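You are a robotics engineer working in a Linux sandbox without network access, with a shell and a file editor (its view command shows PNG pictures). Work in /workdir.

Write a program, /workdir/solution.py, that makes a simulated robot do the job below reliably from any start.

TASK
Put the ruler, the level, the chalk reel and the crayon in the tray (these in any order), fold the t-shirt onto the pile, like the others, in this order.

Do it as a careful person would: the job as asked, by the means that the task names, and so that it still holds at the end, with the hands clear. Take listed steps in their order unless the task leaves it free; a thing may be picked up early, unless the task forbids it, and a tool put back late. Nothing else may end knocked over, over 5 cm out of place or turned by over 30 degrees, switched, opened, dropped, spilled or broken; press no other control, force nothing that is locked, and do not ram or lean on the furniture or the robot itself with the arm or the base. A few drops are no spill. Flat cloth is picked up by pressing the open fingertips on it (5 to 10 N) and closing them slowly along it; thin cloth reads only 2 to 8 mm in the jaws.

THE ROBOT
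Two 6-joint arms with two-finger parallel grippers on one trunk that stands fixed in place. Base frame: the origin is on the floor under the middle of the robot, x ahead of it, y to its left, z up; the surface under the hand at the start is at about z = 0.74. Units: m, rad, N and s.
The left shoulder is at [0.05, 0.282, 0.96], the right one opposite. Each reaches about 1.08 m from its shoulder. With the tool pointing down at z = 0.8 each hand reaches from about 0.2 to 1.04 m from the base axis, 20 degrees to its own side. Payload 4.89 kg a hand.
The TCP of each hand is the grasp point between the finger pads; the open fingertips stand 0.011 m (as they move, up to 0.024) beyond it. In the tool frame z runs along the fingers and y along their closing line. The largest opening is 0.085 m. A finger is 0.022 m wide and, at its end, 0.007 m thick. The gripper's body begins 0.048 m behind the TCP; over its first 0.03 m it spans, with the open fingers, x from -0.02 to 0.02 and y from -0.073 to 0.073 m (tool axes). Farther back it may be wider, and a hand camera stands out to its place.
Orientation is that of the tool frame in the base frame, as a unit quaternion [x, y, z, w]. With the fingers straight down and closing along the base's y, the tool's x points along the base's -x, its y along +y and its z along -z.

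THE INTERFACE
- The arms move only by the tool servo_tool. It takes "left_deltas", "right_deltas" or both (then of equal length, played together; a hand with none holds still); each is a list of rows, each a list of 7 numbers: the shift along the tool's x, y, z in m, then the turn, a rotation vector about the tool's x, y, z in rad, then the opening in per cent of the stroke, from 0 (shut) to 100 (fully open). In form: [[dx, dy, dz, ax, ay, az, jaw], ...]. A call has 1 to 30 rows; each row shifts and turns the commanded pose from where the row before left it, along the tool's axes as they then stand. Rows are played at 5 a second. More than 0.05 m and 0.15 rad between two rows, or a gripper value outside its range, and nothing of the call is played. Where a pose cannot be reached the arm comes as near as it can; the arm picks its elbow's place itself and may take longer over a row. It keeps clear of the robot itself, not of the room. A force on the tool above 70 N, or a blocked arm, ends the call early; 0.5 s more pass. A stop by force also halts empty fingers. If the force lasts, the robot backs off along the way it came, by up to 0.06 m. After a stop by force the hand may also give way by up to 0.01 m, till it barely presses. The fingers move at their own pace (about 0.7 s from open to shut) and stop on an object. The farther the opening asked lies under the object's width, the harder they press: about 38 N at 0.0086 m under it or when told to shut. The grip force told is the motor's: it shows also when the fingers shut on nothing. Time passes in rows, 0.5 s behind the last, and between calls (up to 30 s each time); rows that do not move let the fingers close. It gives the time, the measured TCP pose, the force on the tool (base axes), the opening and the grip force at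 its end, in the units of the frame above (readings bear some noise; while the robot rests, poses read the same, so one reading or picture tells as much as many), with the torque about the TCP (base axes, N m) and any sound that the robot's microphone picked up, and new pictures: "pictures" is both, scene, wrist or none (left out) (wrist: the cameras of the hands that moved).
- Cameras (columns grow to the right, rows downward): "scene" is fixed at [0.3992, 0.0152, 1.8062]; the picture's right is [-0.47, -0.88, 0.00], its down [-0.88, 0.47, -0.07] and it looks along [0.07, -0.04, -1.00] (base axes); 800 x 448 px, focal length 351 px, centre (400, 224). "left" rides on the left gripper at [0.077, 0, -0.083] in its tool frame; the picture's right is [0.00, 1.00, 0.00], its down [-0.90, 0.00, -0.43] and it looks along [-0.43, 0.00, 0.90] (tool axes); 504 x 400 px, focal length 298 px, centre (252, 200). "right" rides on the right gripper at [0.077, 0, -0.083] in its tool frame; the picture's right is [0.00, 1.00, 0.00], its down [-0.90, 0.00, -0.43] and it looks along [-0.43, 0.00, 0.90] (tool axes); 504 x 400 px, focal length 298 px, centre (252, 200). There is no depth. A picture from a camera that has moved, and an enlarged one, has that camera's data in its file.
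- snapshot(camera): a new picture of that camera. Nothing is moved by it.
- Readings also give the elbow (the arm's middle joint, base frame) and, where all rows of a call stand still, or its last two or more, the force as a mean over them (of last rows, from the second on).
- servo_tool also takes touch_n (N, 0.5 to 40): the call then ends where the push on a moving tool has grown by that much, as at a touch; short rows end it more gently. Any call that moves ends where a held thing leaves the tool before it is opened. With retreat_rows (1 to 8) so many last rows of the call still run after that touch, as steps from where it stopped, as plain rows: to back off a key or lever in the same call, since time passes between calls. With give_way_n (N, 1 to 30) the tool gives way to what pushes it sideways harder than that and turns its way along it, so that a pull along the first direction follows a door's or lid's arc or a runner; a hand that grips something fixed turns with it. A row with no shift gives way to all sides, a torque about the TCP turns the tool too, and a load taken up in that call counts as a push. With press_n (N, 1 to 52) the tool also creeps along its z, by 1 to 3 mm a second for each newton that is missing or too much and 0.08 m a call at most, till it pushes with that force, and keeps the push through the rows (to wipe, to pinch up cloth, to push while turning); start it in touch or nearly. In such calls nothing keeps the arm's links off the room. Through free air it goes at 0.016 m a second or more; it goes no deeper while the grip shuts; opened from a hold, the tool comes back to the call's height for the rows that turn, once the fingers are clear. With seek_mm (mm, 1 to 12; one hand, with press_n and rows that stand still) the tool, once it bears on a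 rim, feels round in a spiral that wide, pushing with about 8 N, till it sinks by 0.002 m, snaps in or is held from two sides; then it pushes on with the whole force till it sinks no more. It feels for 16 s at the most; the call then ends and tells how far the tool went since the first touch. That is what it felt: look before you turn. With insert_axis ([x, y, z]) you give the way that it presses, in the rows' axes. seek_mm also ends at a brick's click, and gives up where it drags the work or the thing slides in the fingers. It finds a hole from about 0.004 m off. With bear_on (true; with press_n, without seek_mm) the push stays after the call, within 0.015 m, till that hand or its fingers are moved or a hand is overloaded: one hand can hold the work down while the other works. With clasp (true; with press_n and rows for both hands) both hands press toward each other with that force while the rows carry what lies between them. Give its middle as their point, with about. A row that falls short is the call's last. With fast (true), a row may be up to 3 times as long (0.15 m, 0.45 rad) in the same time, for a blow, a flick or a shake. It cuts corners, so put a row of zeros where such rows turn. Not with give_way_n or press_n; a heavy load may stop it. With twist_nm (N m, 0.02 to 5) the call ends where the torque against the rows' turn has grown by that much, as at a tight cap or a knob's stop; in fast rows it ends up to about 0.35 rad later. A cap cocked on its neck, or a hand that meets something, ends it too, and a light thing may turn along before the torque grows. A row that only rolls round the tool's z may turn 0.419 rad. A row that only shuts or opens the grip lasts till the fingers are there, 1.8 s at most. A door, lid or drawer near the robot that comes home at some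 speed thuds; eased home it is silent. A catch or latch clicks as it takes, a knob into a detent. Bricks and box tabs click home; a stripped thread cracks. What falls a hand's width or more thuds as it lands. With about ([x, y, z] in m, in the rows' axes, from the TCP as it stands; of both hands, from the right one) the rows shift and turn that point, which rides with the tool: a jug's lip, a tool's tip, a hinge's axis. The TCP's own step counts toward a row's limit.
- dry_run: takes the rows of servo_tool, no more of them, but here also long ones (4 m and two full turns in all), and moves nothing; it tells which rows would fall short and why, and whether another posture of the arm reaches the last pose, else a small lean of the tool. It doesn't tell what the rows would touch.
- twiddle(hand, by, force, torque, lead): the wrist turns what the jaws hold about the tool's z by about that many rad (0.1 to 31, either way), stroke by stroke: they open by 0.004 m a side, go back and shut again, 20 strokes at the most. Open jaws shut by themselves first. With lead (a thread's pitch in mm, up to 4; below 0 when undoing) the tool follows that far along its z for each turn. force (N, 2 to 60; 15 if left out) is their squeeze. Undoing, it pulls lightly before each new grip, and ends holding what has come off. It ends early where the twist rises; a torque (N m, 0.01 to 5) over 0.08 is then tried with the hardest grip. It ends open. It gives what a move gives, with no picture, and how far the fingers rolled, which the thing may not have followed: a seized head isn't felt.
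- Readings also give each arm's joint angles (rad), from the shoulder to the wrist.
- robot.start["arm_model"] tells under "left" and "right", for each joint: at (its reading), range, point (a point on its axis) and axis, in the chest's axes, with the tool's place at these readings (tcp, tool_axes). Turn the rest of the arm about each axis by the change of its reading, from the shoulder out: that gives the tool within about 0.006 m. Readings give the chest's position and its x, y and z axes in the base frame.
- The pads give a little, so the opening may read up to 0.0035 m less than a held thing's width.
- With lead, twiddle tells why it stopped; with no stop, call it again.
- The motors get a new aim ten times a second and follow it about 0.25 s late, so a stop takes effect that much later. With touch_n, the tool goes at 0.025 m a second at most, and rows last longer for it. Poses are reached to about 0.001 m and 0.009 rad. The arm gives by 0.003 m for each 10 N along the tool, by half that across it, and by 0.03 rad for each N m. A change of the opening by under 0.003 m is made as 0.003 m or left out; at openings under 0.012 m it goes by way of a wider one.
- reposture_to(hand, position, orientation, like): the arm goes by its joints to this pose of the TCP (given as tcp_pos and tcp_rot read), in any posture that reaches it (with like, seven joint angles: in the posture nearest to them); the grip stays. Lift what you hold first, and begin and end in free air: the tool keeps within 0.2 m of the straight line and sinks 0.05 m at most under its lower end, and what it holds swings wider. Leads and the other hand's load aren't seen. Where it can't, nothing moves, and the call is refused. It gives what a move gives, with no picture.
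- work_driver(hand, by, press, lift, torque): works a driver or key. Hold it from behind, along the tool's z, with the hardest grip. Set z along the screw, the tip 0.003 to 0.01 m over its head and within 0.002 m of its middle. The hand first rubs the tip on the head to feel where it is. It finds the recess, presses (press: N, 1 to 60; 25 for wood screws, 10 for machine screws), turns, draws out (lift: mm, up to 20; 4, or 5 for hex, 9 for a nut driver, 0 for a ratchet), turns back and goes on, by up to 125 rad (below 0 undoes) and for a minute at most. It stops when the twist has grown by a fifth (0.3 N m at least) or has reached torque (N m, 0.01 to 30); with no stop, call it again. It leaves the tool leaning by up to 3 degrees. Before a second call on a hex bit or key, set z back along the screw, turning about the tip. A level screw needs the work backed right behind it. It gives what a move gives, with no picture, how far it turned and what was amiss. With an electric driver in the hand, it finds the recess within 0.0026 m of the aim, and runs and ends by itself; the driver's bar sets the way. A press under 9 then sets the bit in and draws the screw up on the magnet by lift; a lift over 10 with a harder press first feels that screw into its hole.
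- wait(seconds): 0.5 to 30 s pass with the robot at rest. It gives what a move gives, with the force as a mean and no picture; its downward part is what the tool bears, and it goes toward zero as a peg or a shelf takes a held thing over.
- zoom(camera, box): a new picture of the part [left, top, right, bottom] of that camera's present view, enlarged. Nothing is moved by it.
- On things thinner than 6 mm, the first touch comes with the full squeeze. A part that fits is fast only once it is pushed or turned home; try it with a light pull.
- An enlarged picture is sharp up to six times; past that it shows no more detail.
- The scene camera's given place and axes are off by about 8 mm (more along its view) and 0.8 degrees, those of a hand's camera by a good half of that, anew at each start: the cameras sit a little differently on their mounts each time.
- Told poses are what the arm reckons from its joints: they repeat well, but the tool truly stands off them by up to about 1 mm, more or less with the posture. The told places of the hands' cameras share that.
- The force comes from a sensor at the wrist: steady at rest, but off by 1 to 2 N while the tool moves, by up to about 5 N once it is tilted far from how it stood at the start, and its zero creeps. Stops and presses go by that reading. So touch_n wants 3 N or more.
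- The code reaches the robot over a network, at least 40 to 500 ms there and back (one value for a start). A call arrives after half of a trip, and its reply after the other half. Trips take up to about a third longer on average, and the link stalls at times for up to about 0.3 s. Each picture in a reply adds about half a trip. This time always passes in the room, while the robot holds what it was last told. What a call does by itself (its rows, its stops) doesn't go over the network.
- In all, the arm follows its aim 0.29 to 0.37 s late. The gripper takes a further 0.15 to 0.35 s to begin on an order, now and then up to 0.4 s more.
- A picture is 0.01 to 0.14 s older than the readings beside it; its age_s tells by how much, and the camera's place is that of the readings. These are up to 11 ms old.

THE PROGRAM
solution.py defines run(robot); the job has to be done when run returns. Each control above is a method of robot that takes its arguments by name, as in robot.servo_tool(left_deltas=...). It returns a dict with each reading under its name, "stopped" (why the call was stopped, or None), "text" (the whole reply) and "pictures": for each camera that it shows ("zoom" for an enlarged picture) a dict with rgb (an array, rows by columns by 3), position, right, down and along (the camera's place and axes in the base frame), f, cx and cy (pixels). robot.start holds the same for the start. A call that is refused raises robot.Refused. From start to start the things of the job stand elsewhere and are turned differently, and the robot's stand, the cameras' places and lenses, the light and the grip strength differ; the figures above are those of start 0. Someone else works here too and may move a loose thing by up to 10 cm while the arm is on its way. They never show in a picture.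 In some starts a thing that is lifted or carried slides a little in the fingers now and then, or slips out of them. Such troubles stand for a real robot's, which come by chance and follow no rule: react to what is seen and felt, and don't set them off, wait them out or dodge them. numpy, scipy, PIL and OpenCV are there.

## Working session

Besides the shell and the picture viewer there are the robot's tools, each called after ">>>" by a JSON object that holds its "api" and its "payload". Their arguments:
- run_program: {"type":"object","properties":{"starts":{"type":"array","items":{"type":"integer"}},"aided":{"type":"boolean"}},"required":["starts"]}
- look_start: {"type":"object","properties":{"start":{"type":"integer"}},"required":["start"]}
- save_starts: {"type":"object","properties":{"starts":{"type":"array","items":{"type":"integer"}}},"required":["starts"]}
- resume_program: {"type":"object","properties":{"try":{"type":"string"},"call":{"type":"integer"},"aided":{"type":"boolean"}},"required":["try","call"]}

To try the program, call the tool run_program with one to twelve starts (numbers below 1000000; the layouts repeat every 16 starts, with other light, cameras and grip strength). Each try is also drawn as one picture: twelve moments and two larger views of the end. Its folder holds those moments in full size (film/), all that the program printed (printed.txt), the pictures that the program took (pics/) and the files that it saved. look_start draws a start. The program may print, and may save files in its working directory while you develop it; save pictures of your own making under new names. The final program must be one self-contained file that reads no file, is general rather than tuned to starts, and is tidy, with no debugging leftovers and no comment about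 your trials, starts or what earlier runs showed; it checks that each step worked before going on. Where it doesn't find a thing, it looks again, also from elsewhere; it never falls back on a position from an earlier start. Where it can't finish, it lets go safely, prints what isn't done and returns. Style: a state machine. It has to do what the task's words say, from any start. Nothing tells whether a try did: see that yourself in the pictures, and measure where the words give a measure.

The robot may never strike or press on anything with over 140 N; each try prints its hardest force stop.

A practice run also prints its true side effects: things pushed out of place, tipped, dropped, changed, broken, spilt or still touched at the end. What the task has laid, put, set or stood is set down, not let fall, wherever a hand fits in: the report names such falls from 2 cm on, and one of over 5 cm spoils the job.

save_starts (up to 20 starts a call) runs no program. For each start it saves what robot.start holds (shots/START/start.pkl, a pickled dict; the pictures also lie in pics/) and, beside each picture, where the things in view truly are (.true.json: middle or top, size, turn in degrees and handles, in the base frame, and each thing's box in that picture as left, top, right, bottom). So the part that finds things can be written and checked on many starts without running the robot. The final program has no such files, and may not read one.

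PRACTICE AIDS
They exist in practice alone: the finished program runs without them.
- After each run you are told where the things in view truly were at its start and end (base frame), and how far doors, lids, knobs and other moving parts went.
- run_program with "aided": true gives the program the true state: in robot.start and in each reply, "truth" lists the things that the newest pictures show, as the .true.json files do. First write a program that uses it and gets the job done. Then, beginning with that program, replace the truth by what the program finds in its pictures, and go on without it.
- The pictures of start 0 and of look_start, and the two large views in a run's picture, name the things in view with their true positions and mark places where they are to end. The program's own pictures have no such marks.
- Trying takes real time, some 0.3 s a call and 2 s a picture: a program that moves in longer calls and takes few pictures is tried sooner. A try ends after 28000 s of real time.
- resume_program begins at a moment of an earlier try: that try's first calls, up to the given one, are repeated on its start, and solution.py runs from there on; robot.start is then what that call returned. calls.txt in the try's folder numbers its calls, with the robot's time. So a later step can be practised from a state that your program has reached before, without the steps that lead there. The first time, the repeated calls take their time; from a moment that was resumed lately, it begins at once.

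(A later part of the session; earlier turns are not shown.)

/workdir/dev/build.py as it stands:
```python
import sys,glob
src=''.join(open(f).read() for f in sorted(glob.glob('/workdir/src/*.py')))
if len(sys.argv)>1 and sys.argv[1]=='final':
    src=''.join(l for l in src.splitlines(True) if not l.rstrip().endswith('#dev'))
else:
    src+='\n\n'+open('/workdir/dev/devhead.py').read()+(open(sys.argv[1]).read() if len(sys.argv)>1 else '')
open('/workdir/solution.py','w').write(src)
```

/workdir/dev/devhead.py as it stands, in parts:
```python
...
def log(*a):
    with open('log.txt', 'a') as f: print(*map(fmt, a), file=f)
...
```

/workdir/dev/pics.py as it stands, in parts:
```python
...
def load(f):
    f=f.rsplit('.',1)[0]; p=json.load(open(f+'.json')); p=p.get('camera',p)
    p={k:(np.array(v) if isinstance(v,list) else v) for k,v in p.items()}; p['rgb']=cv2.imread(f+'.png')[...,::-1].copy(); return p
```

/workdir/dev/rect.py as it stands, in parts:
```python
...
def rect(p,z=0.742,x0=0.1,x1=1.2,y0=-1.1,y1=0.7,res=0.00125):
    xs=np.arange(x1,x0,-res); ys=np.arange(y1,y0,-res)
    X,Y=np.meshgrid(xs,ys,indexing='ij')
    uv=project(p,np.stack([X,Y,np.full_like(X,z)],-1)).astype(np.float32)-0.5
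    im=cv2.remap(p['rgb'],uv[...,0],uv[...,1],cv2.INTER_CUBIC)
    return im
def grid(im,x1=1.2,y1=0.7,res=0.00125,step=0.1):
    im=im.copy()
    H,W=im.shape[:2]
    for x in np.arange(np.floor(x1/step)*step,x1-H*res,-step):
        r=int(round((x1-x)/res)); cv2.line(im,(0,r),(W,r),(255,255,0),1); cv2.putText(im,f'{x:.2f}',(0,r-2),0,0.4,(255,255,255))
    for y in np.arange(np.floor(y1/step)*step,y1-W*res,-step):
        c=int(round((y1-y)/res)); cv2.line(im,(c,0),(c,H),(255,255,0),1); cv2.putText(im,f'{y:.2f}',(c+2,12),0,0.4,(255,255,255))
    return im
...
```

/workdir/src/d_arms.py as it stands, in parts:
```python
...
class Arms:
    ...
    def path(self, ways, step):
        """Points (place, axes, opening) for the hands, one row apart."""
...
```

View /workdir/v/a.png

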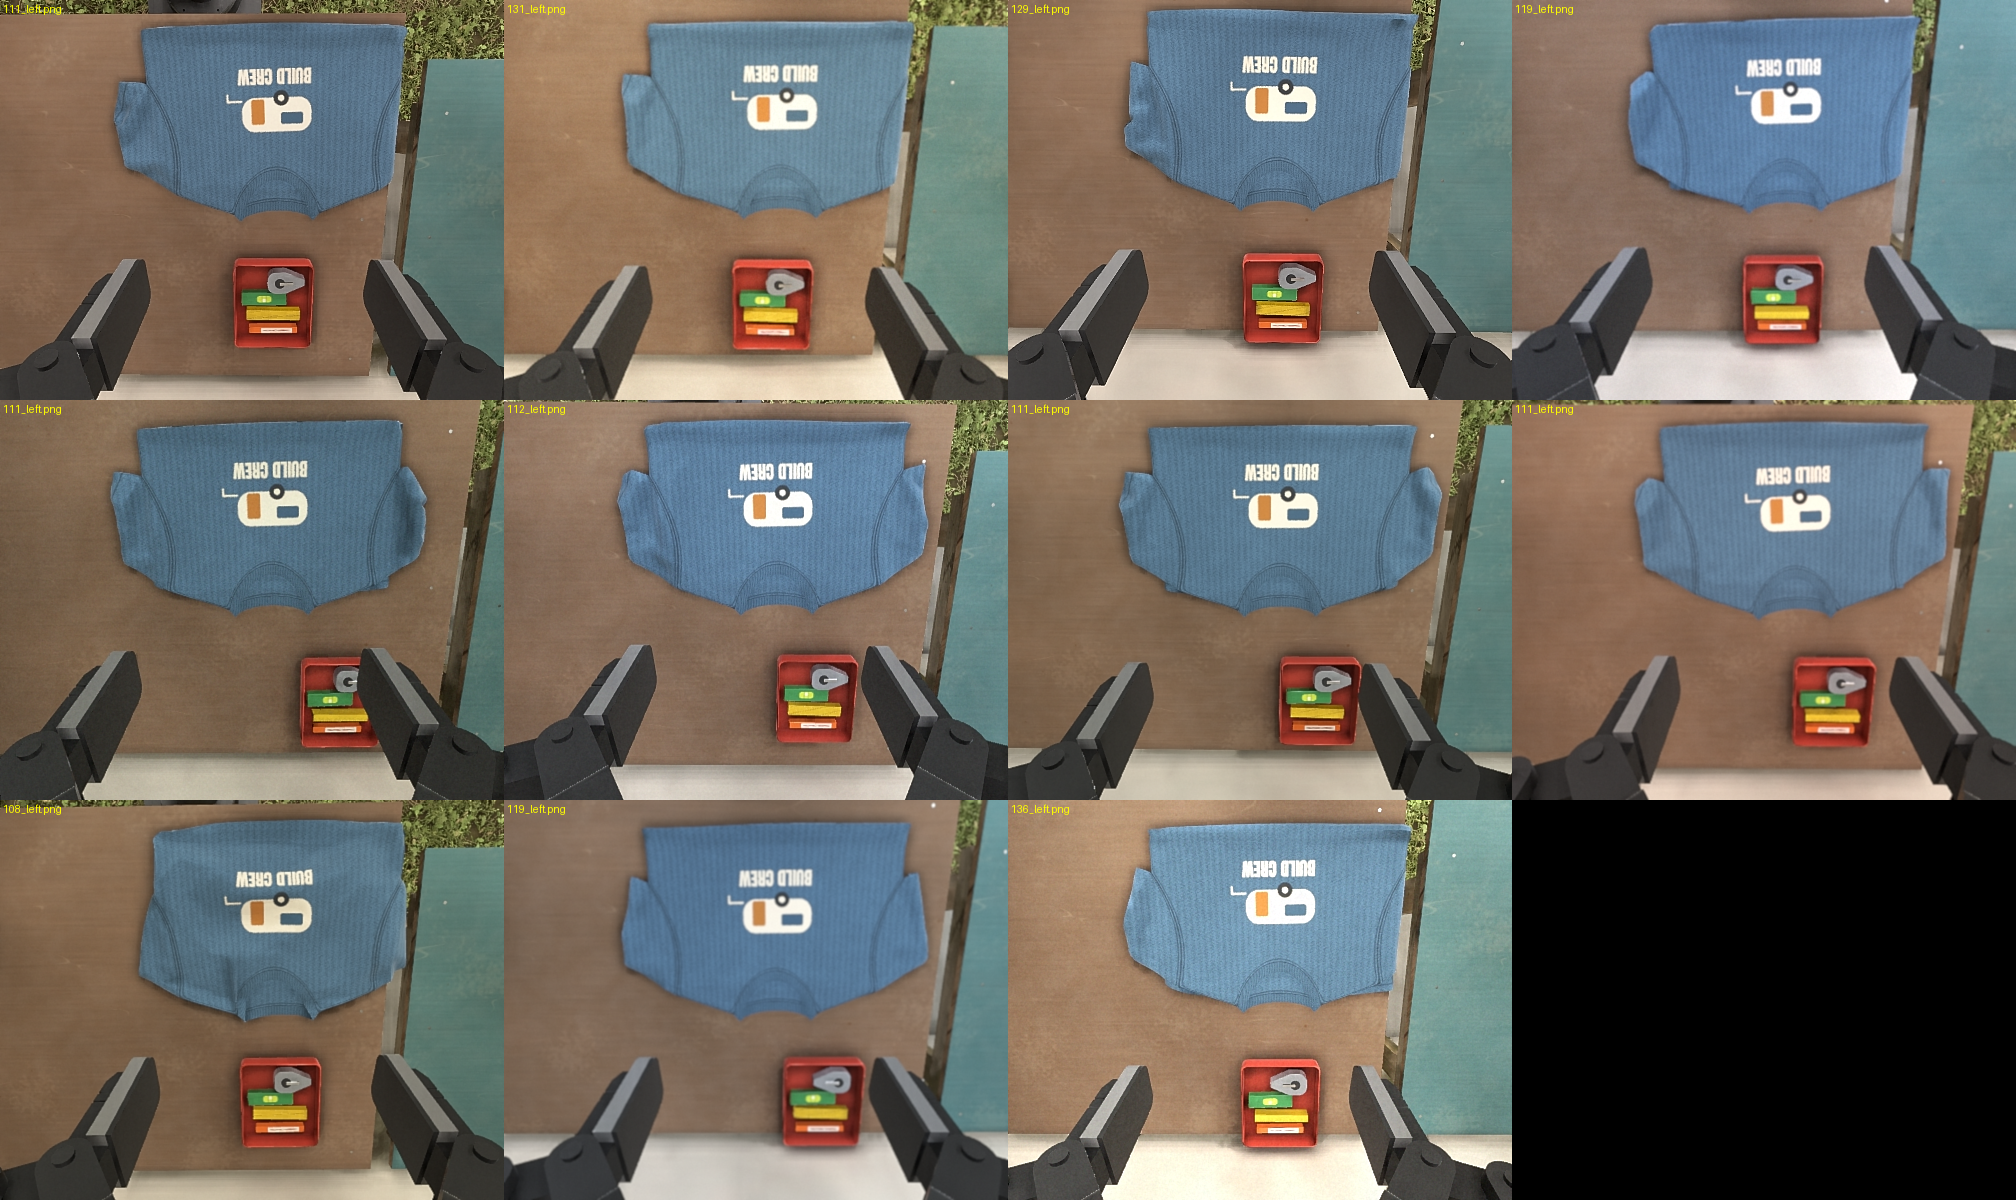

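```bash
cd /workdir; for s in 13 9 12 1; do echo "== $s"; sed -n '/fold_in_half/,/pile now/p' runs/012_start$s/log.txt | cut -c1-290; done; sed -n '/fold_sides/,$p' runs/012_start1/log.txt | cut -c1-330; sed -n '/tidy_up/,$p' runs/012_start8/log.txt | tail -3| cut -c1-330
```

```text
== 13
== fold_in_half
   [56 248s t=139.5] n=16   l:[0.628, -0.088] h=0.003 ln=[0, 0] F=[0.5, 0.7, 0.6] o=0.0337 g=0.0 r:[0.654, -0.548] h=0.004 ln=[0, 0] F=[0.1, 0.5, 0.9] o=0.034 g=0.1
   [57 327s t=141.1] n=5 {'press_n': 7}  l:[0.63, -0.089] h=0.001 ln=[0, 0] F=[-1.2, 1.9, 7.9] o=0.034 g=0.2 r:[0.654, -0.549] h=0.001 ln=[0, 0] F=[-0.5, -0.1, 6.5] o=0.0343 g=0.1
   [58 601s t=148.3] n=5 {'press_n': 7}  l:[0.63, -0.088] h=0.002 ln=[0, 0] F=[-0.6, -0.3, 5.9] o=0.0036 g=4.1 r:[0.654, -0.549] h=0.002 ln=[0, 0] F=[-1.3, 0.3, 6.4] o=0.0026 g=2.8
   [59 755s t=153.8] n=24   l:[0.733, 0.484] h=0.416 ln=[0, 0] F=[0.4, -0.1, -0.8] o=0.0033 g=2.8 r:[0.747, 0.013] h=0.418 ln=[9, 6] F=[0.2, 0.3, -0.1] o=0.0017 g=22.3
   [60 917s t=158.8] n=22   l:[0.327, 0.477] h=0.009 ln=[-6, -1] F=[1.0, -0.2, 1.0] o=0.0036 g=3.8 r:[0.336, 0.004] h=0.008 ln=[0, 0] F=[1.1, 0.8, 0.0] o=0.0017 g=22.4
   [61 960s t=160.1] n=1   l:[0.327, 0.477] h=0.009 ln=[-6, -1] F=[0.8, 0.0, 0.0] o=0.0238 g=0.1 r:[0.336, 0.004] h=0.008 ln=[0, 0] F=[0.4, 0.5, -0.3] o=0.0238 g=0.0
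   [62 986s t=161.3] n=3   l:[0.327, 0.477] h=0.089 ln=[-6, -1] F=[0.2, -0.2, -0.2] o=0.0238 g=0.1 r:[0.336, 0.004] h=0.089 ln=[0, 0] F=[0.2, -0.2, -0.4] o=0.0238 g=0.0
== fetch_pile
   [63 991s t=165.6] n=14   l:[0.564, 0.204] h=0.498 ln=[-13, 0] F=[0.8, 1.3, 0.1] o=0.0848 g=0.0 r:[0.483, -0.548] h=0.342 ln=[0, 0] F=[0.5, -0.1, -0.2] o=0.0848 g=0.1
half <0.342,0.240 1.1d> 1.0 [[-0.013, 0.287] [-0.025, 0.321] [-0.031, 0.339] [-0.027, 0.321] [-0.023, 0.281]] [[-0.03, -0.276], [0.348, 0.262]]
   [64 998s t=170.1] n=13   l:[0.449, 0.451] h=0.301 ln=[0, 0] F=[-0.2, 0.8, -0.3] o=0.0848 g=0.0 r:[0.486, -0.817] h=0.428 ln=[0, 13] F=[0.2, -0.3, -0.3] o=0.0848 g=0.0
pile now <0.489,-0.764 0.9d 0.363x0.285> <0.488,-0.764 1.1d 0.363x0.285> True
== 9
== fold_in_half
   [65 300s t=168.2] n=15   l:[0.546, -0.095] h=0.004 ln=[0, 0] F=[-0.4, -0.3, 0.3] o=0.0336 g=0.0 r:[0.568, -0.546] h=0.004 ln=[0, 0] F=[0.0, 0.1, 0.4] o=0.0345 g=0.0
   [66 360s t=169.8] n=5 {'press_n': 7}  l:[0.547, -0.095] h=0.001 ln=[0, 0] F=[-1.8, 1.0, 7.1] o=0.0339 g=0.9 r:[0.567, -0.547] h=0.002 ln=[0, 0] F=[-1.4, 0.5, 7.5] o=0.0345 g=0.4
   [67 539s t=173.5] n=5 {'press_n': 7}  l:[0.548, -0.095] h=0.002 ln=[0, 0] F=[1.2, -0.2, 5.7] o=0.0015 g=38.0 r:[0.568, -0.546] h=0.003 ln=[0, 0] F=[-1.5, 0.7, 7.2] o=0.0039 g=38.1
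   [68 698s t=175.6] n=1   l:[0.548, -0.096] h=0.003 ln=[0, 0] F=[-0.4, -0.2, 0.2] o=0.0237 g=0.0 r:[0.568, -0.546] h=0.004 ln=[0, 0] F=[-0.3, -0.3, 0.2] o=0.024 g=0.1
   [69 731s t=176.9] n=3   l:[0.547, -0.095] h=0.079 ln=[0, 0] F=[0.0, 0.0, -0.1] o=0.0237 g=0.0 r:[0.567, -0.546] h=0.080 ln=[0, 0] F=[-0.6, -0.3, -0.4] o=0.024 g=0.1
   [70 747s t=178.2] n=3   l:[0.546, -0.095] h=0.005 ln=[0, 0] F=[-0.5, 0.0, 0.8] o=0.0345 g=0.0 r:[0.569, -0.546] h=0.004 ln=[0, 0] F=[-0.9, -0.1, 0.2] o=0.0339 g=0.0
   [71 818s t=179.9] n=5 {'press_n': 10}  l:[0.546, -0.095] h=0.001 ln=[0, 0] F=[-2.2, 0.9, 9.3] o=0.0348 g=0.7 r:[0.57, -0.546] h=0.001 ln=[0, 0] F=[-2.1, 0.5, 9.9] o=0.0345 g=1.2
   [72 1036s t=187.3] n=5 {'press_n': 10}  l:[0.547, -0.096] h=0.002 ln=[0, 0] F=[-1.1, -0.6, 11.7] o=0.0048 g=5.9 r:[0.57, -0.546] h=0.003 ln=[0, 0] F=[-0.5, 0.3, 7.0] o=0.0048 g=7.3
   [73 1202s t=193.7] n=24   l:[0.739, 0.475] h=0.415 ln=[0, 0] F=[-0.1, -1.3, -1.2] o=0.0045 g=4.1 r:[0.74, 0.014] h=0.414 ln=[9, 6] F=[-0.4, 1.2, -0.9] o=0.0048 g=6.7
   [74 1351s t=199.6] n=22   l:[0.327, 0.47] h=0.012 ln=[-6, -1] F=[0.6, -1.6, 0.5] o=0.0048 g=4.3 r:[0.331, 0.01] h=0.010 ln=[0, 0] F=[-0.8, 0.4, 1.7] o=0.0048 g=6.9
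   [75 1388s t=201.0] n=1   l:[0.326, 0.47] h=0.011 ln=[-6, -1] F=[0.1, -0.8, 0.0] o=0.0237 g=0.1 r:[0.331, 0.01] h=0.010 ln=[0, 0] F=[-0.2, -0.1, 0.2] o=0.0237 g=0.0
   [76 1419s t=202.3] n=3   l:[0.326, 0.47] h=0.091 ln=[-6, -1] F=[-0.3, -0.6, -0.6] o=0.0237 g=0.1 r:[0.332, 0.011] h=0.090 ln=[0, 0] F=[-0.6, 0.3, -0.3] o=0.0237 g=0.1
== fetch_pile
   [77 1426s t=206.4] n=15   l:[0.562, 0.204] h=0.500 ln=[-12, 0] F=[0.0, -1.3, -0.4] o=0.0852 g=0.1 r:[0.479, -0.551] h=0.340 ln=[0, 0] F=[-0.8, -0.2, -0.1] o=0.0852 g=0.0
half <0.320,0.240 0.5d> 0.99 [[-0.005, 0.297] [-0.009, 0.317] [-0.011, 0.327] [-0.009, 0.317] [-0.007, 0.307]] [[-0.01, -0.304], [0.342, 0.242]]
   [78 1434s t=210.8] n=13   l:[0.45, 0.449] h=0.300 ln=[0, 0] F=[-0.1, -0.5, 0.6] o=0.0852 g=0.1 r:[0.391, -0.815] h=0.428 ln=[0, 13] F=[-0.2, -0.1, -0.3] o=0.0852 g=0.0
pile now <0.390,-0.763 0.4d 0.357x0.280> <0.391,-0.763 0.5d 0.356x0.280> True
== 12
== fold_in_half
   [60 305s t=178.9] n=16   l:[0.526, 0.006] h=0.005 ln=[0, 0] F=[-0.4, -0.6, 0.3] o=0.0346 g=0.1 r:[0.553, -0.445] h=0.005 ln=[0, 0] F=[0.0, -0.2, 1.3] o=0.0346 g=0.0
   [61 357s t=180.8] n=5 {'press_n': 7}  l:[0.526, 0.006] h=0.001 ln=[0, 0] F=[-2.1, 0.8, 8.2] o=0.0349 g=0.5 r:[0.553, -0.445] h=0.001 ln=[0, 0] F=[-0.2, 0.2, 6.4] o=0.0346 g=0.6
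   [62 504s t=184.3] n=5 {'press_n': 7}  l:[0.527, 0.006] h=0.002 ln=[0, 0] F=[-0.4, -1.4, 6.2] o=0.0045 g=30.6 r:[0.553, -0.445] h=0.003 ln=[0, 0] F=[-1.2, -0.1, 6.1] o=0.0048 g=31.0
   [63 984s t=190.5] n=22   l:[0.738, 0.474] h=0.417 ln=[0, 0] F=[-0.6, -1.9, -0.8] o=0.0045 g=31.2 r:[0.743, 0.012] h=0.416 ln=[9, 6] F=[-0.1, 1.0, -0.8] o=0.0038 g=30.7
   [64 1347s t=195.8] n=22   l:[0.327, 0.473] h=0.011 ln=[-6, -1] F=[0.5, -1.4, 0.7] o=0.0045 g=31.0 r:[0.332, 0.005] h=0.010 ln=[0, 0] F=[2.9, 1.5, 1.2] o=0.0035 g=30.8
   [65 1421s t=198.5] n=1   l:[0.327, 0.472] h=0.011 ln=[-6, -1] F=[-0.3, -0.3, -0.2] o=0.0243 g=0.0 r:[0.331, 0.006] h=0.010 ln=[0, 0] F=[0.1, -0.8, 0.7] o=0.0237 g=0.0
   [66 1447s t=200.0] n=3   l:[0.327, 0.472] h=0.091 ln=[-6, -1] F=[-0.6, -0.3, -0.5] o=0.0243 g=0.2 r:[0.331, 0.006] h=0.090 ln=[0, 0] F=[-0.4, -0.3, -0.1] o=0.0237 g=0.1
== fetch_pile
   [67 1453s t=204.6] n=14   l:[0.562, 0.202] h=0.499 ln=[-12, 0] F=[-0.5, -0.1, -0.7] o=0.0851 g=0.1 r:[0.48, -0.549] h=0.339 ln=[0, 0] F=[-0.2, 0.2, 0.4] o=0.0851 g=0.0
half <0.342,0.238 0.5d> 1.0 [[-0.023, 0.289] [-0.023, 0.319] [-0.027, 0.331] [-0.025, 0.317] [-0.025, 0.285]] [[-0.026, -0.306], [0.344, 0.304]]
   [68 1462s t=208.7] n=13   l:[0.449, 0.449] h=0.299 ln=[0, -1] F=[-0.6, 0.0, -0.3] o=0.0851 g=0.0 r:[0.39, -0.716] h=0.431 ln=[0, 12] F=[-0.3, 0.4, -0.3] o=0.0851 g=0.0
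pile now <0.391,-0.663 0.4d 0.359x0.281> <0.390,-0.664 0.5d 0.358x0.280> True
== 1
== fold_in_half
   [57 275s t=160.1] n=15   l:[0.591, -0.002] h=0.005 ln=[0, 0] F=[-0.4, 0.1, 0.4] o=0.0336 g=0.1 r:[0.613, -0.448] h=0.004 ln=[0, 0] F=[0.0, 0.7, 0.1] o=0.0339 g=0.1
   [58 342s t=161.9] n=5 {'press_n': 7}  l:[0.592, -0.002] h=0.001 ln=[0, 0] F=[-1.9, 1.1, 7.2] o=0.0339 g=1.2 r:[0.613, -0.448] h=0.002 ln=[0, 0] F=[-1.8, 0.5, 7.3] o=0.0339 g=0.4
   [59 555s t=168.9] n=5 {'press_n': 7}  l:[0.592, -0.002] h=0.003 ln=[0, 0] F=[0.2, 0.0, 6.4] o=0.0052 g=4.1 r:[0.614, -0.448] h=0.003 ln=[0, 0] F=[-1.1, 0.4, 6.8] o=0.0055 g=4.1
   [60 919s t=174.4] n=22   l:[0.736, 0.475] h=0.414 ln=[0, 0] F=[-0.6, -0.8, -1.1] o=0.0052 g=3.6 r:[0.742, 0.018] h=0.416 ln=[9, 6] F=[0.1, 1.3, -0.7] o=0.0052 g=3.1
   [61 1159s t=179.6] n=22   l:[0.327, 0.468] h=0.011 ln=[-6, -1] F=[0.8, -0.2, 0.4] o=0.0052 g=3.7 r:[0.334, 0.013] h=0.009 ln=[0, 0] F=[0.3, 1.0, 0.6] o=0.0055 g=4.2
   [62 1212s t=181.2] n=1   l:[0.326, 0.467] h=0.011 ln=[-7, -1] F=[-0.1, 0.1, 0.5] o=0.0244 g=0.2 r:[0.334, 0.013] h=0.009 ln=[0, 0] F=[-0.1, 0.5, 0.5] o=0.0235 g=0.0
   [63 1252s t=182.7] n=3   l:[0.327, 0.467] h=0.091 ln=[-6, -1] F=[-0.2, 0.0, -0.3] o=0.0244 g=0.2 r:[0.334, 0.013] h=0.089 ln=[0, 0] F=[-0.3, 1.0, -0.6] o=0.0235 g=0.2
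== fetch_pile
   [64 1267s t=186.5] n=15   l:[0.563, 0.204] h=0.500 ln=[-12, 0] F=[-0.6, 0.4, -0.2] o=0.0853 g=0.0 r:[0.48, -0.55] h=0.339 ln=[0, 0] F=[-0.9, 0.4, 0.1] o=0.0853 g=0.1
half <0.334,0.242 0.7d> 1.01 [[-0.013, 0.299] [-0.013, 0.319] [-0.015, 0.329] [-0.015, 0.319] [-0.013, 0.295]] [[-0.014, -0.31], [0.344, 0.31]]
   [65 1273s t=190.4] n=13   l:[0.449, 0.45] h=0.300 ln=[0, 0] F=[-0.5, 0.0, 0.0] o=0.0853 g=0.0 r:[0.44, -0.717] h=0.429 ln=[0, 13] F=[-0.6, 0.5, -0.3] o=0.0853 g=0.0
pile now <0.439,-0.665 1.0d 0.352x0.275> <0.440,-0.665 0.7d 0.352x0.277> True
== fold_sides
   [69 1308s t=205.7] n=15   l:[0.612, 0.108] h=0.005 ln=[0, 0] F=[-0.1, 0.0, 0.1] o=0.0513 g=0.0 r:[0.343, 0.105] h=0.008 ln=[0, 0] F=[-0.7, 0.9, 0.1] o=0.0513 g=0.1
   [70 1352s t=207.5] n=5 {'press_n': 10}  l:[0.612, 0.108] h=0.000 ln=[0, 0] F=[-2.6, 0.7, 9.9] o=0.0525 g=1.6 r:[0.343, 0.105] h=0.002 ln=[0, 0] F=[-2.2, -0.3, 9.3] o=0.0519 g=1.7
   [71 1507s t=211.0] n=5 {'press_n': 10}  l:[0.614, 0.109] h=0.005 ln=[0, 0] F=[-1.0, 0.1, 10.6] o=0.0075 g=20.6 r:[0.344, 0.106] h=0.005 ln=[0, 0] F=[-0.2, 2.3, 10.6] o=0.0081 g=21.0
   [72 1684s t=216.5] n=22   l:[0.554, -0.309] h=0.553 ln=[11, -37] F=[-1.0, 2.1, 0.2] o=0.0064 g=18.5 r:[0.288, -0.326] h=0.559 ln=[-5, -3] F=[-0.3, 0.4, -0.3] o=0.0072 g=18.9
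   [73 1860s t=222.9] n=26   l:[0.558, -0.347] h=0.061 ln=[2, -5] F=[-0.8, 0.6, 0.5] o=0.0061 g=17.2 r:[0.29, -0.365] h=0.060 ln=[-11, -3] F=[-0.1, 1.0, 2.0] o=0.0072 g=18.6
   [74 1912s t=224.5] n=1   l:[0.558, -0.347] h=0.060 ln=[2, -5] F=[-0.1, 0.4, 0.3] o=0.0241 g=0.0 r:[0.289, -0.365] h=0.060 ln=[-11, -3] F=[0.0, -0.1, 1.0] o=0.0232 g=0.0
   [75 1951s t=225.9] n=3   l:[0.558, -0.347] h=0.140 ln=[3, -8] F=[-0.6, 0.4, 0.1] o=0.0241 g=0.1 r:[0.289, -0.365] h=0.140 ln=[-11, -3] F=[-0.7, -0.1, -0.2] o=0.0232 g=0.0
== check_fold
   [76 1956s t=230.5] n=19   l:[0.446, 0.449] h=0.298 ln=[0, 0] F=[-0.3, 0.3, -0.5] o=0.0853 g=0.2 r:[0.434, -0.292] h=0.428 ln=[0, 13] F=[-0.6, 0.5, -0.1] o=0.0847 g=0.1
on pile <0.433,-0.240 5.3d 0.367x0.278> [-0.0015, 0.0003] chest [0.18, 0.004] 0.0 1.0
== tidy_up
   [77 1964s t=234.8] n=13   l:[0.883, 0.287] h=0.299 ln=[5, 12] F=[-0.3, -0.2, 0.0] o=0.0853 g=0.1 r:[0.48, -0.55] h=0.340 ln=[0, 0] F=[-0.3, 0.4, 0.7] o=0.0847 g=0.1
tray <0.882,0.338 -0.1d 0.200x0.170>
   [78 1968s t=237.3] n=7   l:[0.785, 0.338] h=0.059 ln=[0, 0] F=[-0.6, 0.5, 0.5] o=0.0203 g=0.1
   [79 1970s t=239.5] n=1 {'touch_n': 5}  l:[0.785, 0.338] h=0.026 ln=[0, 0] F=[-0.3, -0.2, 0.4] o=0.0203 g=0.1
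   [80 1973s t=240.9] n=1   l:[0.785, 0.338] h=0.026 ln=[0, 0] F=[-0.9, -0.1, 0.5] o=0.0032 g=18.6
   [81 1988s t=247.7] n=30   l:[0.674, 0.295] h=0.026 ln=[0, 0] F=[-0.1, 0.9, -0.3] o=0.0029 g=18.4
   [82 2008s t=255.4] n=30   l:[0.563, 0.251] h=0.026 ln=[0, 0] F=[-0.8, 0.5, 0.0] o=0.0029 g=18.2
   [83 2023s t=261.9] n=28   l:[0.46, 0.21] h=0.027 ln=[0, 0] F=[0.2, 0.2, -0.4] o=0.0029 g=18.9
   [84 2027s t=264.1] n=1   l:[0.46, 0.211] h=0.027 ln=[0, 0] F=[-0.2, 0.0, -0.4] o=0.02 g=0.1
   [85 2028s t=265.6] n=3   l:[0.46, 0.21] h=0.120 ln=[0, 0] F=[-0.6, 0.3, -0.4] o=0.02 g=0.1
   [86 2031s t=267.4] n=5   l:[0.559, 0.178] h=0.298 ln=[0, 12] F=[-0.1, -0.3, -0.6] o=0.0847 g=0.1 r:[0.48, -0.55] h=0.340 ln=[0, 0] F=[-0.8, 0.5, 0.7] o=0.0847 g=0.0
tray <0.558,0.229 11.5d 0.200x0.170>
   [87 2036s t=269.9] n=7   l:[0.449, 0.45] h=0.300 ln=[0, 0] F=[0.2, 0.2, -0.5] o=0.0847 g=0.0 r:[0.481, -0.55] h=0.340 ln=[0, 0] F=[0.2, 0.0, 0.8] o=0.0847 g=0.0
   [88 2041s t=274.1] n=17   r:[0.431, -0.087] h=-0.004 ln=[0, -18] F=[-0.8, 0.1, 0.8] o=0.0847 g=0.1
   [89 2168s t=276.9] n=21  stopped in row 11 (right hand): the force on the tool passed its limit at 70 N (the readings are from after the stop); the commanded pose is now the measured one r:[0.439, -0.325] h=0.006 ln=[-1, -18] F=[-0.4, 0.0, 4.8] o=0.0873 g=0.8
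   [87 2476s t=289.9] n=7   l:[0.45, 0.45] h=0.299 ln=[0, 0] F=[0.3, -0.6, 0.6] o=0.0851 g=0.1 r:[0.48, -0.55] h=0.340 ln=[0, 0] F=[0.9, 0.0, 0.1] o=0.0851 g=0.1
   [88 2507s t=294.2] n=17   r:[0.491, -0.129] h=-0.000 ln=[0, -18] F=[1.7, 7.0, 25.3] o=0.0875 g=3.4
   [89 2557s t=295.7] n=20  stopped in row 4 (right hand): the held thing left the tool; the commanded pose is now the measured one r:[0.49, -0.185] h=-0.001 ln=[0, -17] F=[1.3, 0.1, 1.9] o=0.0871 g=0.5
```

View /workdir/runs/012_start15/film.png

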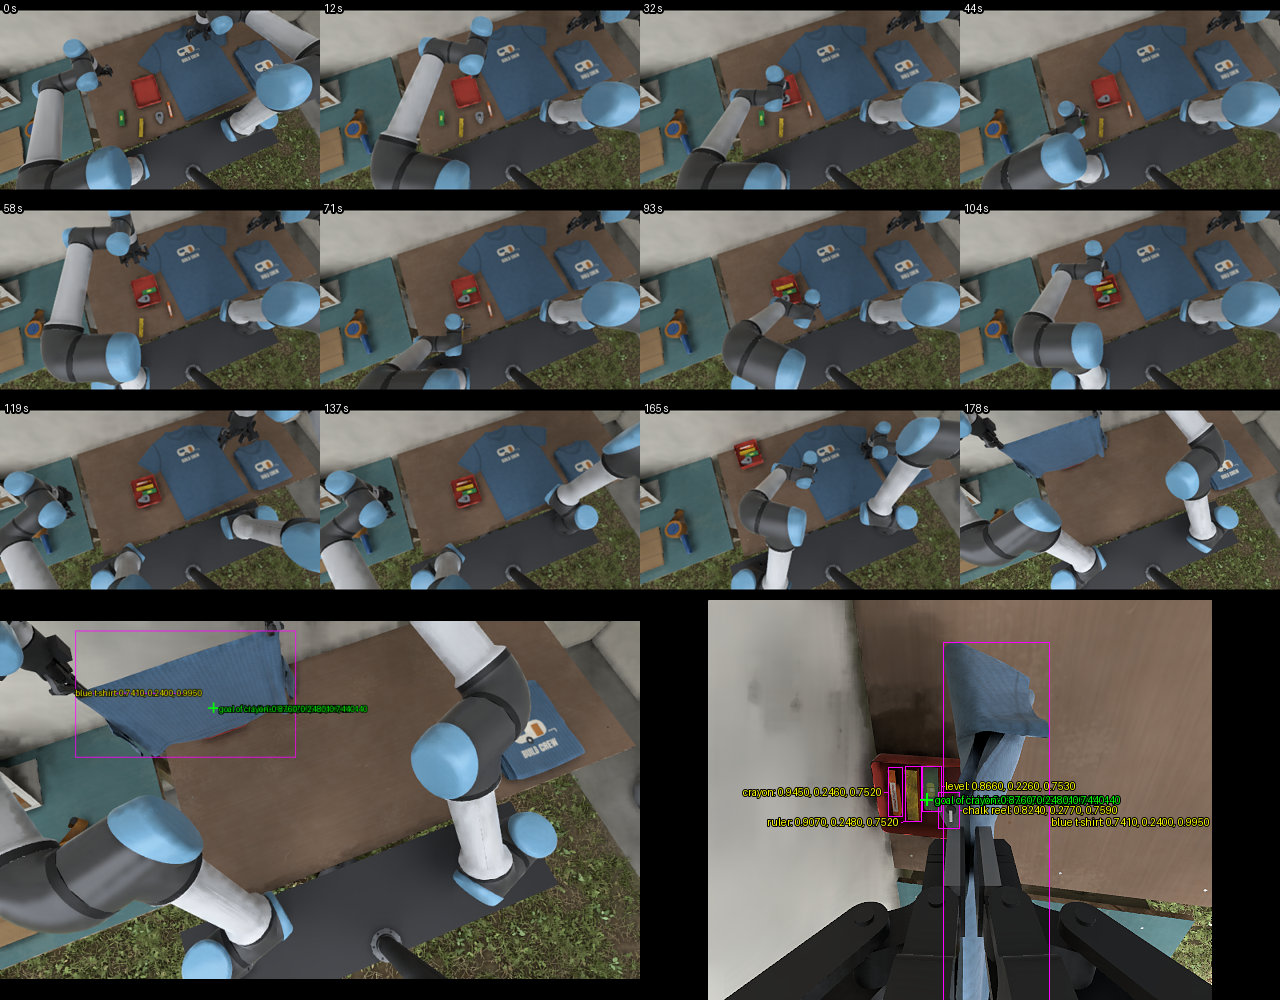

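View /workdir/runs/012_start1/film.png

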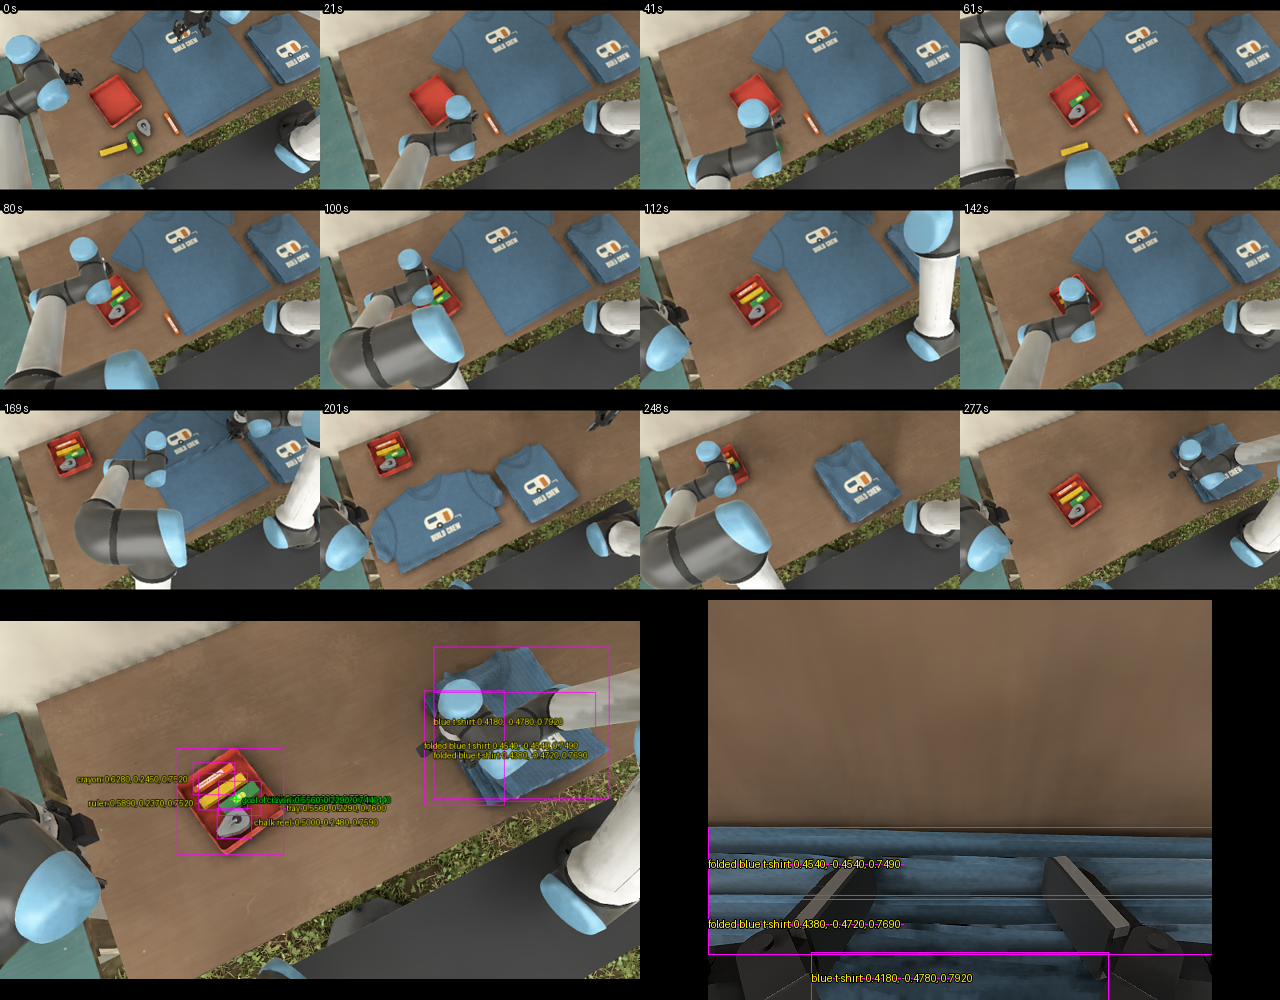

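```bash
cd /workdir; cat src/e_tools.py; cat dev/ff.sh; cat shots/0/pics/000_scene.true.json 2>/dev/null | python3 -c "
import json,sys
d=json.load(sys.stdin)
for t in (d if isinstance(d,list) else d.get('things',d)): print(t)" | cut -c1-700
```

```text
# --------------------------------------------------------------------- job

class ToolStates:
    """The states that put the tools in the tray, with the left hand."""

    LOOKOUTS = [(0.44, 0.17), (0.62, 0.17), (0.42, 0.40), (0.42, -0.08), (0.62, 0.40), (0.62, -0.08), (0.80, 0.15)]
    GRIP_H, CARRY_H, FLOOR = 0.004, 0.06, 0.004
    MOST_TRIES = 5

    def __init__(self, arms):
        self.arms = arms
        self.tray, self.places, self.stowed = None, {}, []
        self.tries = dict.fromkeys(TOOLS, 0)
        self.name = self.held = None

    def note(self, view):
        """Keep the places of the tools in this picture, and return their names."""
        found = {name: view.find(kind) for name, kind in TOOLS.items()}
        found = {name: box for name, box in found.items() if box}
        self.places.update(found)
        return set(found)

    def search(self, kind, first=()):
        """Look from one place after another until a thing of this kind is seen."""
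        for xy in [*first, *self.LOOKOUTS]:
            for _ in range(2):
                view = self.arms.look(LEFT, np.clip(xy, (0.34, -0.12), (0.82, 0.55)), 0.52)
                self.note(view)
                box, part = view.find(kind), view.find(kind, whole=False)
                if box:
                    return box
                if not part:
                    break
                xy = part.origin
        return None

    def find_tray(self):
        for _ in range(3):
            rough = self.search(TRAY)
            self.tray = rough and self.arms.calibrate(LEFT, rough.origin, 0.42, lambda view: view.find(TRAY))
            if self.tray:
                log("tray", self.tray, self.arms.camera_error[LEFT])  #dev
                return self.choose_tool
        raise Trouble("the tray is not to be seen")

    def choose_tool(self):
        waiting = [name for name in TOOLS if name not in self.stowed]
        if not waiting:
            return None
        self.name = waiting[0]
        self.tries[self.name] += 1
        if self.tries[self.name] > self.MOST_TRIES:
            raise Trouble(f"the {self.name} could not be put in the tray")
        if self.name not in self.places and not self.search(TOOLS[self.name], [self.arms.pose(LEFT).xy]):
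            return self.choose_tool
        return self.take_tool

    def take_tool(self):
        arms, kind, box = self.arms, TOOLS[self.name], self.places.pop(self.name)
        for _ in range(3):
            yaw = nearest_turn(box.yaw, -40)
            arms.move({LEFT: [Pose(box.origin + 0.02 * unit(yaw), 0.15, yaw)]})
            last, box = box, arms.view(LEFT).find(kind)
            if box is None:
                return self.choose_tool
            if np.linalg.norm(box.origin - last.origin) < 0.02 and abs(nearest_turn(box.yaw - last.yaw, 0)) < 12:
                break
        log(self.name, box)  #dev
        grip = Pose(box.origin, self.GRIP_H, nearest_turn(box.yaw, yaw), 100 * (box.width + 0.016) / STROKE, free=0.5)
        grip = grip._replace(jaw=min(grip.jaw, 100))
        arms.move({LEFT: [grip._replace(h=0.08), grip._replace(h=0.045)]})
        if arms.go({LEFT: [grip]}, touch_n=5) and arms.pose(LEFT).h > self.GRIP_H + 0.006:
            arms.rise([LEFT], 0.12)
            return self.choose_tool
        arms.grip([LEFT], 0)
        if not -0.012 < arms.opening(LEFT) - kind.width < 0.008:
            return self.drop_try
        self.held = arms.pose(LEFT)
        return self.stow_tool

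    def drop_try(self):
        """Open the hand where it is, and start over with this tool."""
        self.arms.grip([LEFT], min(100, 100 * (self.arms.opening(LEFT) + 0.016) / STROKE))
        self.arms.rise([LEFT], 0.15)
        self.held = None
        return self.check_tray

    def slot(self):
        """The tool's place in the tray.  The tools lie side by side, with room for a finger between
        them; the two widest are staggered instead."""
        edge = 0.022 - TRAY.length / 2
        for (name, kind), gap, stagger in zip(TOOLS.items(), (0.006, 0.014, 0.014, 0), (0.026, -0.02, 0, 0)):
            if name == self.name:
                return self.tray.moved(edge + kind.width / 2, stagger, 90)
            edge += kind.width + gap

    def stow_tool(self):
        arms, slot, held = self.arms, self.slot(), self.held
        yaw = nearest_turn(slot.yaw, np.clip(held.yaw, -60, -20))
        lean = Frame((0, 0), yaw - held.yaw)(*held.lean)
        above = Pose(slot.origin, held.h + self.CARRY_H, yaw, 0, lean)
        if arms.go({LEFT: [held._replace(h=above.h), above]}, 0.035):
            return self.drop_try if arms.opening(LEFT) < 0.004 else self.stow_tool_again
        lowest = None
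        for shift in [(0, 0), (0, 0.006), (0, -0.006), (0.014, 0), (-0.014, 0), None]:
            if arms.opening(LEFT) < 0.004:
                return self.drop_try
            place = above._replace(xy=slot(*(shift or lowest[1])))
            if shift != (0, 0):
                arms.go({LEFT: [arms.pose(LEFT)._replace(h=above.h), place]})
            arms.go({LEFT: [place._replace(h=held.h - 0.004)]}, 0.005, touch_n=4)
            height = arms.pose(LEFT).h - held.h - self.FLOOR
            log("set down", self.name, shift, round(height, 4))  #dev
            lowest = min(lowest or (height, shift), (height, shift or (0, 0)))
            if height < 0.011:
                break
        if arms.opening(LEFT) >= 0.004:
            self.stowed.append(self.name)
        arms.grip([LEFT], 100 * (arms.opening(LEFT) + 0.0095) / STROKE)
        arms.rise([LEFT], 0.12)
        self.held = None
        return self.check_tray

    def stow_tool_again(self):
        self.tries[self.name] += 1
        if self.tries[self.name] > self.MOST_TRIES:
            raise Trouble(f"the {self.name} could not be carried to the tray")
        self.held = self.held._replace(xy=self.arms.pose(LEFT).xy)
        return self.stow_tool

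    def check_tray(self):
        """See where the tray now stands, and that what was put in it lies there."""
        view = self.arms.look(LEFT, self.tray.origin, 0.42)
        seen = self.note(view)
        tray = view.find(TRAY) or self.search(TRAY, [self.tray.origin])
        if tray is None:
            raise Trouble("the tray is not to be seen")
        self.tray = Box(tray.origin, nearest_turn(tray.yaw, self.tray.yaw), tray.length, tray.width)
        for name in list(self.stowed):
            log("  check", name, name in seen and self.tray.local(self.places[name].origin).round(3))  #dev
            if name not in seen:
                self.places.pop(name, None)
                self.search(TOOLS[name], [self.tray.origin - (0.1, 0)])
            box = self.places.get(name)
            if box and not self.tray.holds(box(np.array([-0.5, 0.5]) * TOOLS[name].length, 0), -0.002):
                self.stowed.remove(name)
        return self.choose_tool


#!/bin/bash
# ff.sh variant-or-"" starts...
cd /workdir; python3 dev/build.py $1; shift; A=(); B=(); i=0; for s in "$@"; do if ((i++%2)); then B+=($s); else A+=($s); fi; done
python3 dev/fake2.py ${A[@]} > /tmp/f1.txt 2>/tmp/e1.txt & python3 dev/fake2.py ${B[@]} > /tmp/f2.txt 2>/tmp/e2.txt; wait; cat /tmp/f1.txt /tmp/f2.txt | cut -c1-200; tail -q -n 4 /tmp/e1.txt /tmp/e2.txt | cut -c1-200
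{'name': 'ruler', 'centre': [0.542, 0.306, 0.748], 'size': [0.12, 0.016, 0.024], 'yaw': -35.0, 'tilt': 90, 'foot_top_z': [0.74, 0.756], 'box': [283, 233, 299, 274]}
{'name': 'tray', 'top': [0.662, 0.126, 0.744], 'size': [0.158, 0.188], 'yaw': 89.0}
{'name': 'level', 'centre': [0.49, 0.175, 0.749], 'size': [0.1, 0.032, 0.018], 'yaw': 1.0, 'tilt': 0, 'foot_top_z': [0.74, 0.758], 'box': [326, 232, 350, 266]}
{'name': 'chalk reel', 'centre': [0.414, 0.048, 0.755], 'size': [0.08, 0.052, 0.03], 'yaw': -6.0, 'tilt': 0, 'foot_top_z': [0.74, 0.77], 'box': [375, 238, 394, 265]}
{'name': 'crayon', 'centre': [0.479, -0.02, 0.748], 'size': [0.11, 0.016, 0.016], 'yaw': 0.0, 'tilt': 0, 'foot_top_z': [0.74, 0.756], 'box': [386, 205, 407, 239]}
{'name': 'blue t-shirt', 'centre': [0.735, -0.319, 0.742], 'corners': [[0.355, -0.09, 0.742], [0.381, -0.587, 0.742], [0.927, -0.682, 0.742], [0.888, 0.061, 0.742]], 'top_z': 0.747, 'own_corners': [[0.355, -0.09, 0.742], [0.381, -0.587, 0.742], [0.936, -0.671, 0.741], [0.898, 0.052, 0.742]], 'lies_open': 1.0, 'neck': [1.048, -0.303, 0.742], 'box': [312, 3, 573, 247]}
{'name': 'tray', 'centre': [0.662, 0.126, 0.76], 'size': [0.17, 0.2, 0.04], 'yaw': -91.0, 'tilt': 0, 'foot_top_z': [0.74, 0.78], 'box': [286, 149, 365, 232]}
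```

```bash
cd /workdir; grep -l "left the tool" runs/*/log.txt; grep -h "left the tool" runs/*/log.txt | cut -c1-260; for d in runs/012_*; do echo $d $(grep -c "== take_tool" $d/log.txt) $(grep -c "== drop_try" $d/log.txt) $(grep "set down" $d/log.txt | awk '{print $NF}' | tr '\n' ' ') ; done; for d in runs/012_* runs/011_*; do python3 - $d <<'EOF'
import re,sys
L=[(int(m[1]),int(m[2])) for m in re.finditer(r'\[(\d+) (\d+)s t=',open(sys.argv[1]+'/log.txt').read())]
print(sys.argv[1], 'longest call', max(b[1]-a[1] for a,b in zip(L,L[1:])), 'total', L[-1][1])
EOF
done
```

```text
runs/012_start8/log.txt
   [89 2557s t=295.7] n=20  stopped in row 4 (right hand): the held thing left the tool; the commanded pose is now the measured one r:[0.49, -0.185] h=-0.001 ln=[0, -17] F=[1.3, 0.1, 1.9] o=0.0871 g=0.5
runs/012_start0 4 0 -0.0001 0.0027 0.0015 0.0001
runs/012_start1 4 0 -0.0001 0.0002 -0.0001 0.0001
runs/012_start11 4 0 0.0002 0.0001 0.0 0.0
runs/012_start12 4 0 0.0002 -0.0002 -0.0002 -0.0002
runs/012_start13 4 0 -0.0002 0.0024 -0.0001 0.0002
runs/012_start14 4 0 0.0 -0.0001 -0.0002 0.0
runs/012_start15 4 0 -0.0001 0.0001 0.0003 0.0001
runs/012_start2 4 0 0.0002 -0.0002 -0.0003 0.0001
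runs/012_start4 4 0 -0.0001 0.0002 0.0003 0.0002
runs/012_start7 4 0 0.0 0.0001 -0.0003 0.0003
runs/012_start8 4 0 0.0002 -0.0002 -0.0003 -0.0001
runs/012_start9 4 0 0.0001 -0.0002 -0.0 -0.0
runs/012_start0 longest call 320 total 2435
runs/012_start1 longest call 364 total 2168
runs/012_start11 longest call 301 total 2571
runs/012_start12 longest call 480 total 1482
runs/012_start13 longest call 274 total 1012
runs/012_start14 longest call 300 total 2499
runs/012_start15 longest call 136 total 496
runs/012_start2 longest call 313 total 2273
runs/012_start4 longest call 347 total 2462
runs/012_start7 longest call 344 total 2246
runs/012_start8 longest call 411 total 2557
runs/012_start9 longest call 218 total 1471
runs/011_start0 longest call 364 total 4046
runs/011_start1 longest call 413 total 2801
runs/011_start11 longest call 347 total 3529
runs/011_start12 longest call 346 total 2899
runs/011_start13 longest call 332 total 2988
runs/011_start4 longest call 313 total 2390
```

```bash
cd /workdir; cat dev/rect.py | head -40; ls runs/012_start2/pics/*right.png | tail -3; python3 - <<'EOF'
import json,glob
for f in sorted(glob.glob('/workdir/shots/*/pics/000_scene.true.json'))[:16]:
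    d=json.load(open(f))
    for t in d:
        if 'folded' in t['name']: print(f.split('/')[3],t)
EOF
```

```text
import numpy as np, cv2, pickle, json
def project(p, P):
    d=np.asarray(P,float)-p['position']
    z=d@p['along']
    return np.stack([p['cx']+p['f']*(d@p['right'])/z, p['cy']+p['f']*(d@p['down'])/z],-1)
def rect(p,z=0.742,x0=0.1,x1=1.2,y0=-1.1,y1=0.7,res=0.00125):
    xs=np.arange(x1,x0,-res); ys=np.arange(y1,y0,-res)
    X,Y=np.meshgrid(xs,ys,indexing='ij')
    uv=project(p,np.stack([X,Y,np.full_like(X,z)],-1)).astype(np.float32)-0.5
    im=cv2.remap(p['rgb'],uv[...,0],uv[...,1],cv2.INTER_CUBIC)
    return im
def grid(im,x1=1.2,y1=0.7,res=0.00125,step=0.1):
    im=im.copy()
    H,W=im.shape[:2]
    for x in np.arange(np.floor(x1/step)*step,x1-H*res,-step):
        r=int(round((x1-x)/res)); cv2.line(im,(0,r),(W,r),(255,255,0),1); cv2.putText(im,f'{x:.2f}',(0,r-2),0,0.4,(255,255,255))
    for y in np.arange(np.floor(y1/step)*step,y1-W*res,-step):
        c=int(round((y1-y)/res)); cv2.line(im,(c,0),(c,H),(255,255,0),1); cv2.putText(im,f'{y:.2f}',(c+2,12),0,0.4,(255,255,255))
    return im
if __name__=='__main__':
    import sys
    for s in sys.argv[1:]:
        st=pickle.load(open(f'shots/{s}/start.pkl','rb'))
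        cv2.imwrite(f'v/rect{s}.png',grid(rect(st['pictures']['scene']))[...,::-1])
runs/012_start2/pics/121_right.png
runs/012_start2/pics/126_right.png
runs/012_start2/pics/137_right.pngTraceback (most recent call last):
  File "<stdin>", line 5, in <module>
TypeError: string indices must be integers, not 'str'
```

```bash
cd /workdir; cat dev/pics.py | head -30; python3 - <<'EOF'
import json,glob
for f in sorted(glob.glob('/workdir/shots/*/pics/000_*.true.json')):
    d=json.load(open(f))
    d=d if isinstance(d,list) else d.get('things')
    for t in d:
        if 'folded' in t['name']: print(f.split('/')[3],f[-20:],t)
EOF
python3 - <<'EOF'
import sys; sys.path.insert(0,'/workdir/dev')
import numpy as np, json, cv2
from PIL import Image
from rect import *
def load(f):
    j=json.load(open(f[:-3]+'json')); p={k:np.array(v) if isinstance(v,list) else v for k,v in j.items()}; p['rgb']=np.array(Image.open(f).convert('RGB')); return p
ims=[]
for f,z in (('runs/012_start2/pics/121_right.png',0.772),('runs/012_start2/pics/126_right.png',0.772),('runs/012_start2/pics/137_right.png',0.795)):
    p=load('/workdir/'+f); y=p['position'][1]
    ims.append(grid(rect(p,z,0.15,0.65,y-0.25,y+0.25,0.0008),0.65,y+0.25,0.0008,0.05)[:620,:620])
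cv2.imwrite('/workdir/v/a.png',np.hstack(ims)[...,::-1])
EOF
```

```text
import json,numpy as np,cv2
def load(f):
    f=f.rsplit('.',1)[0]; p=json.load(open(f+'.json')); p=p.get('camera',p)
    p={k:(np.array(v) if isinstance(v,list) else v) for k,v in p.items()}; p['rgb']=cv2.imread(f+'.png')[...,::-1].copy(); return p
```

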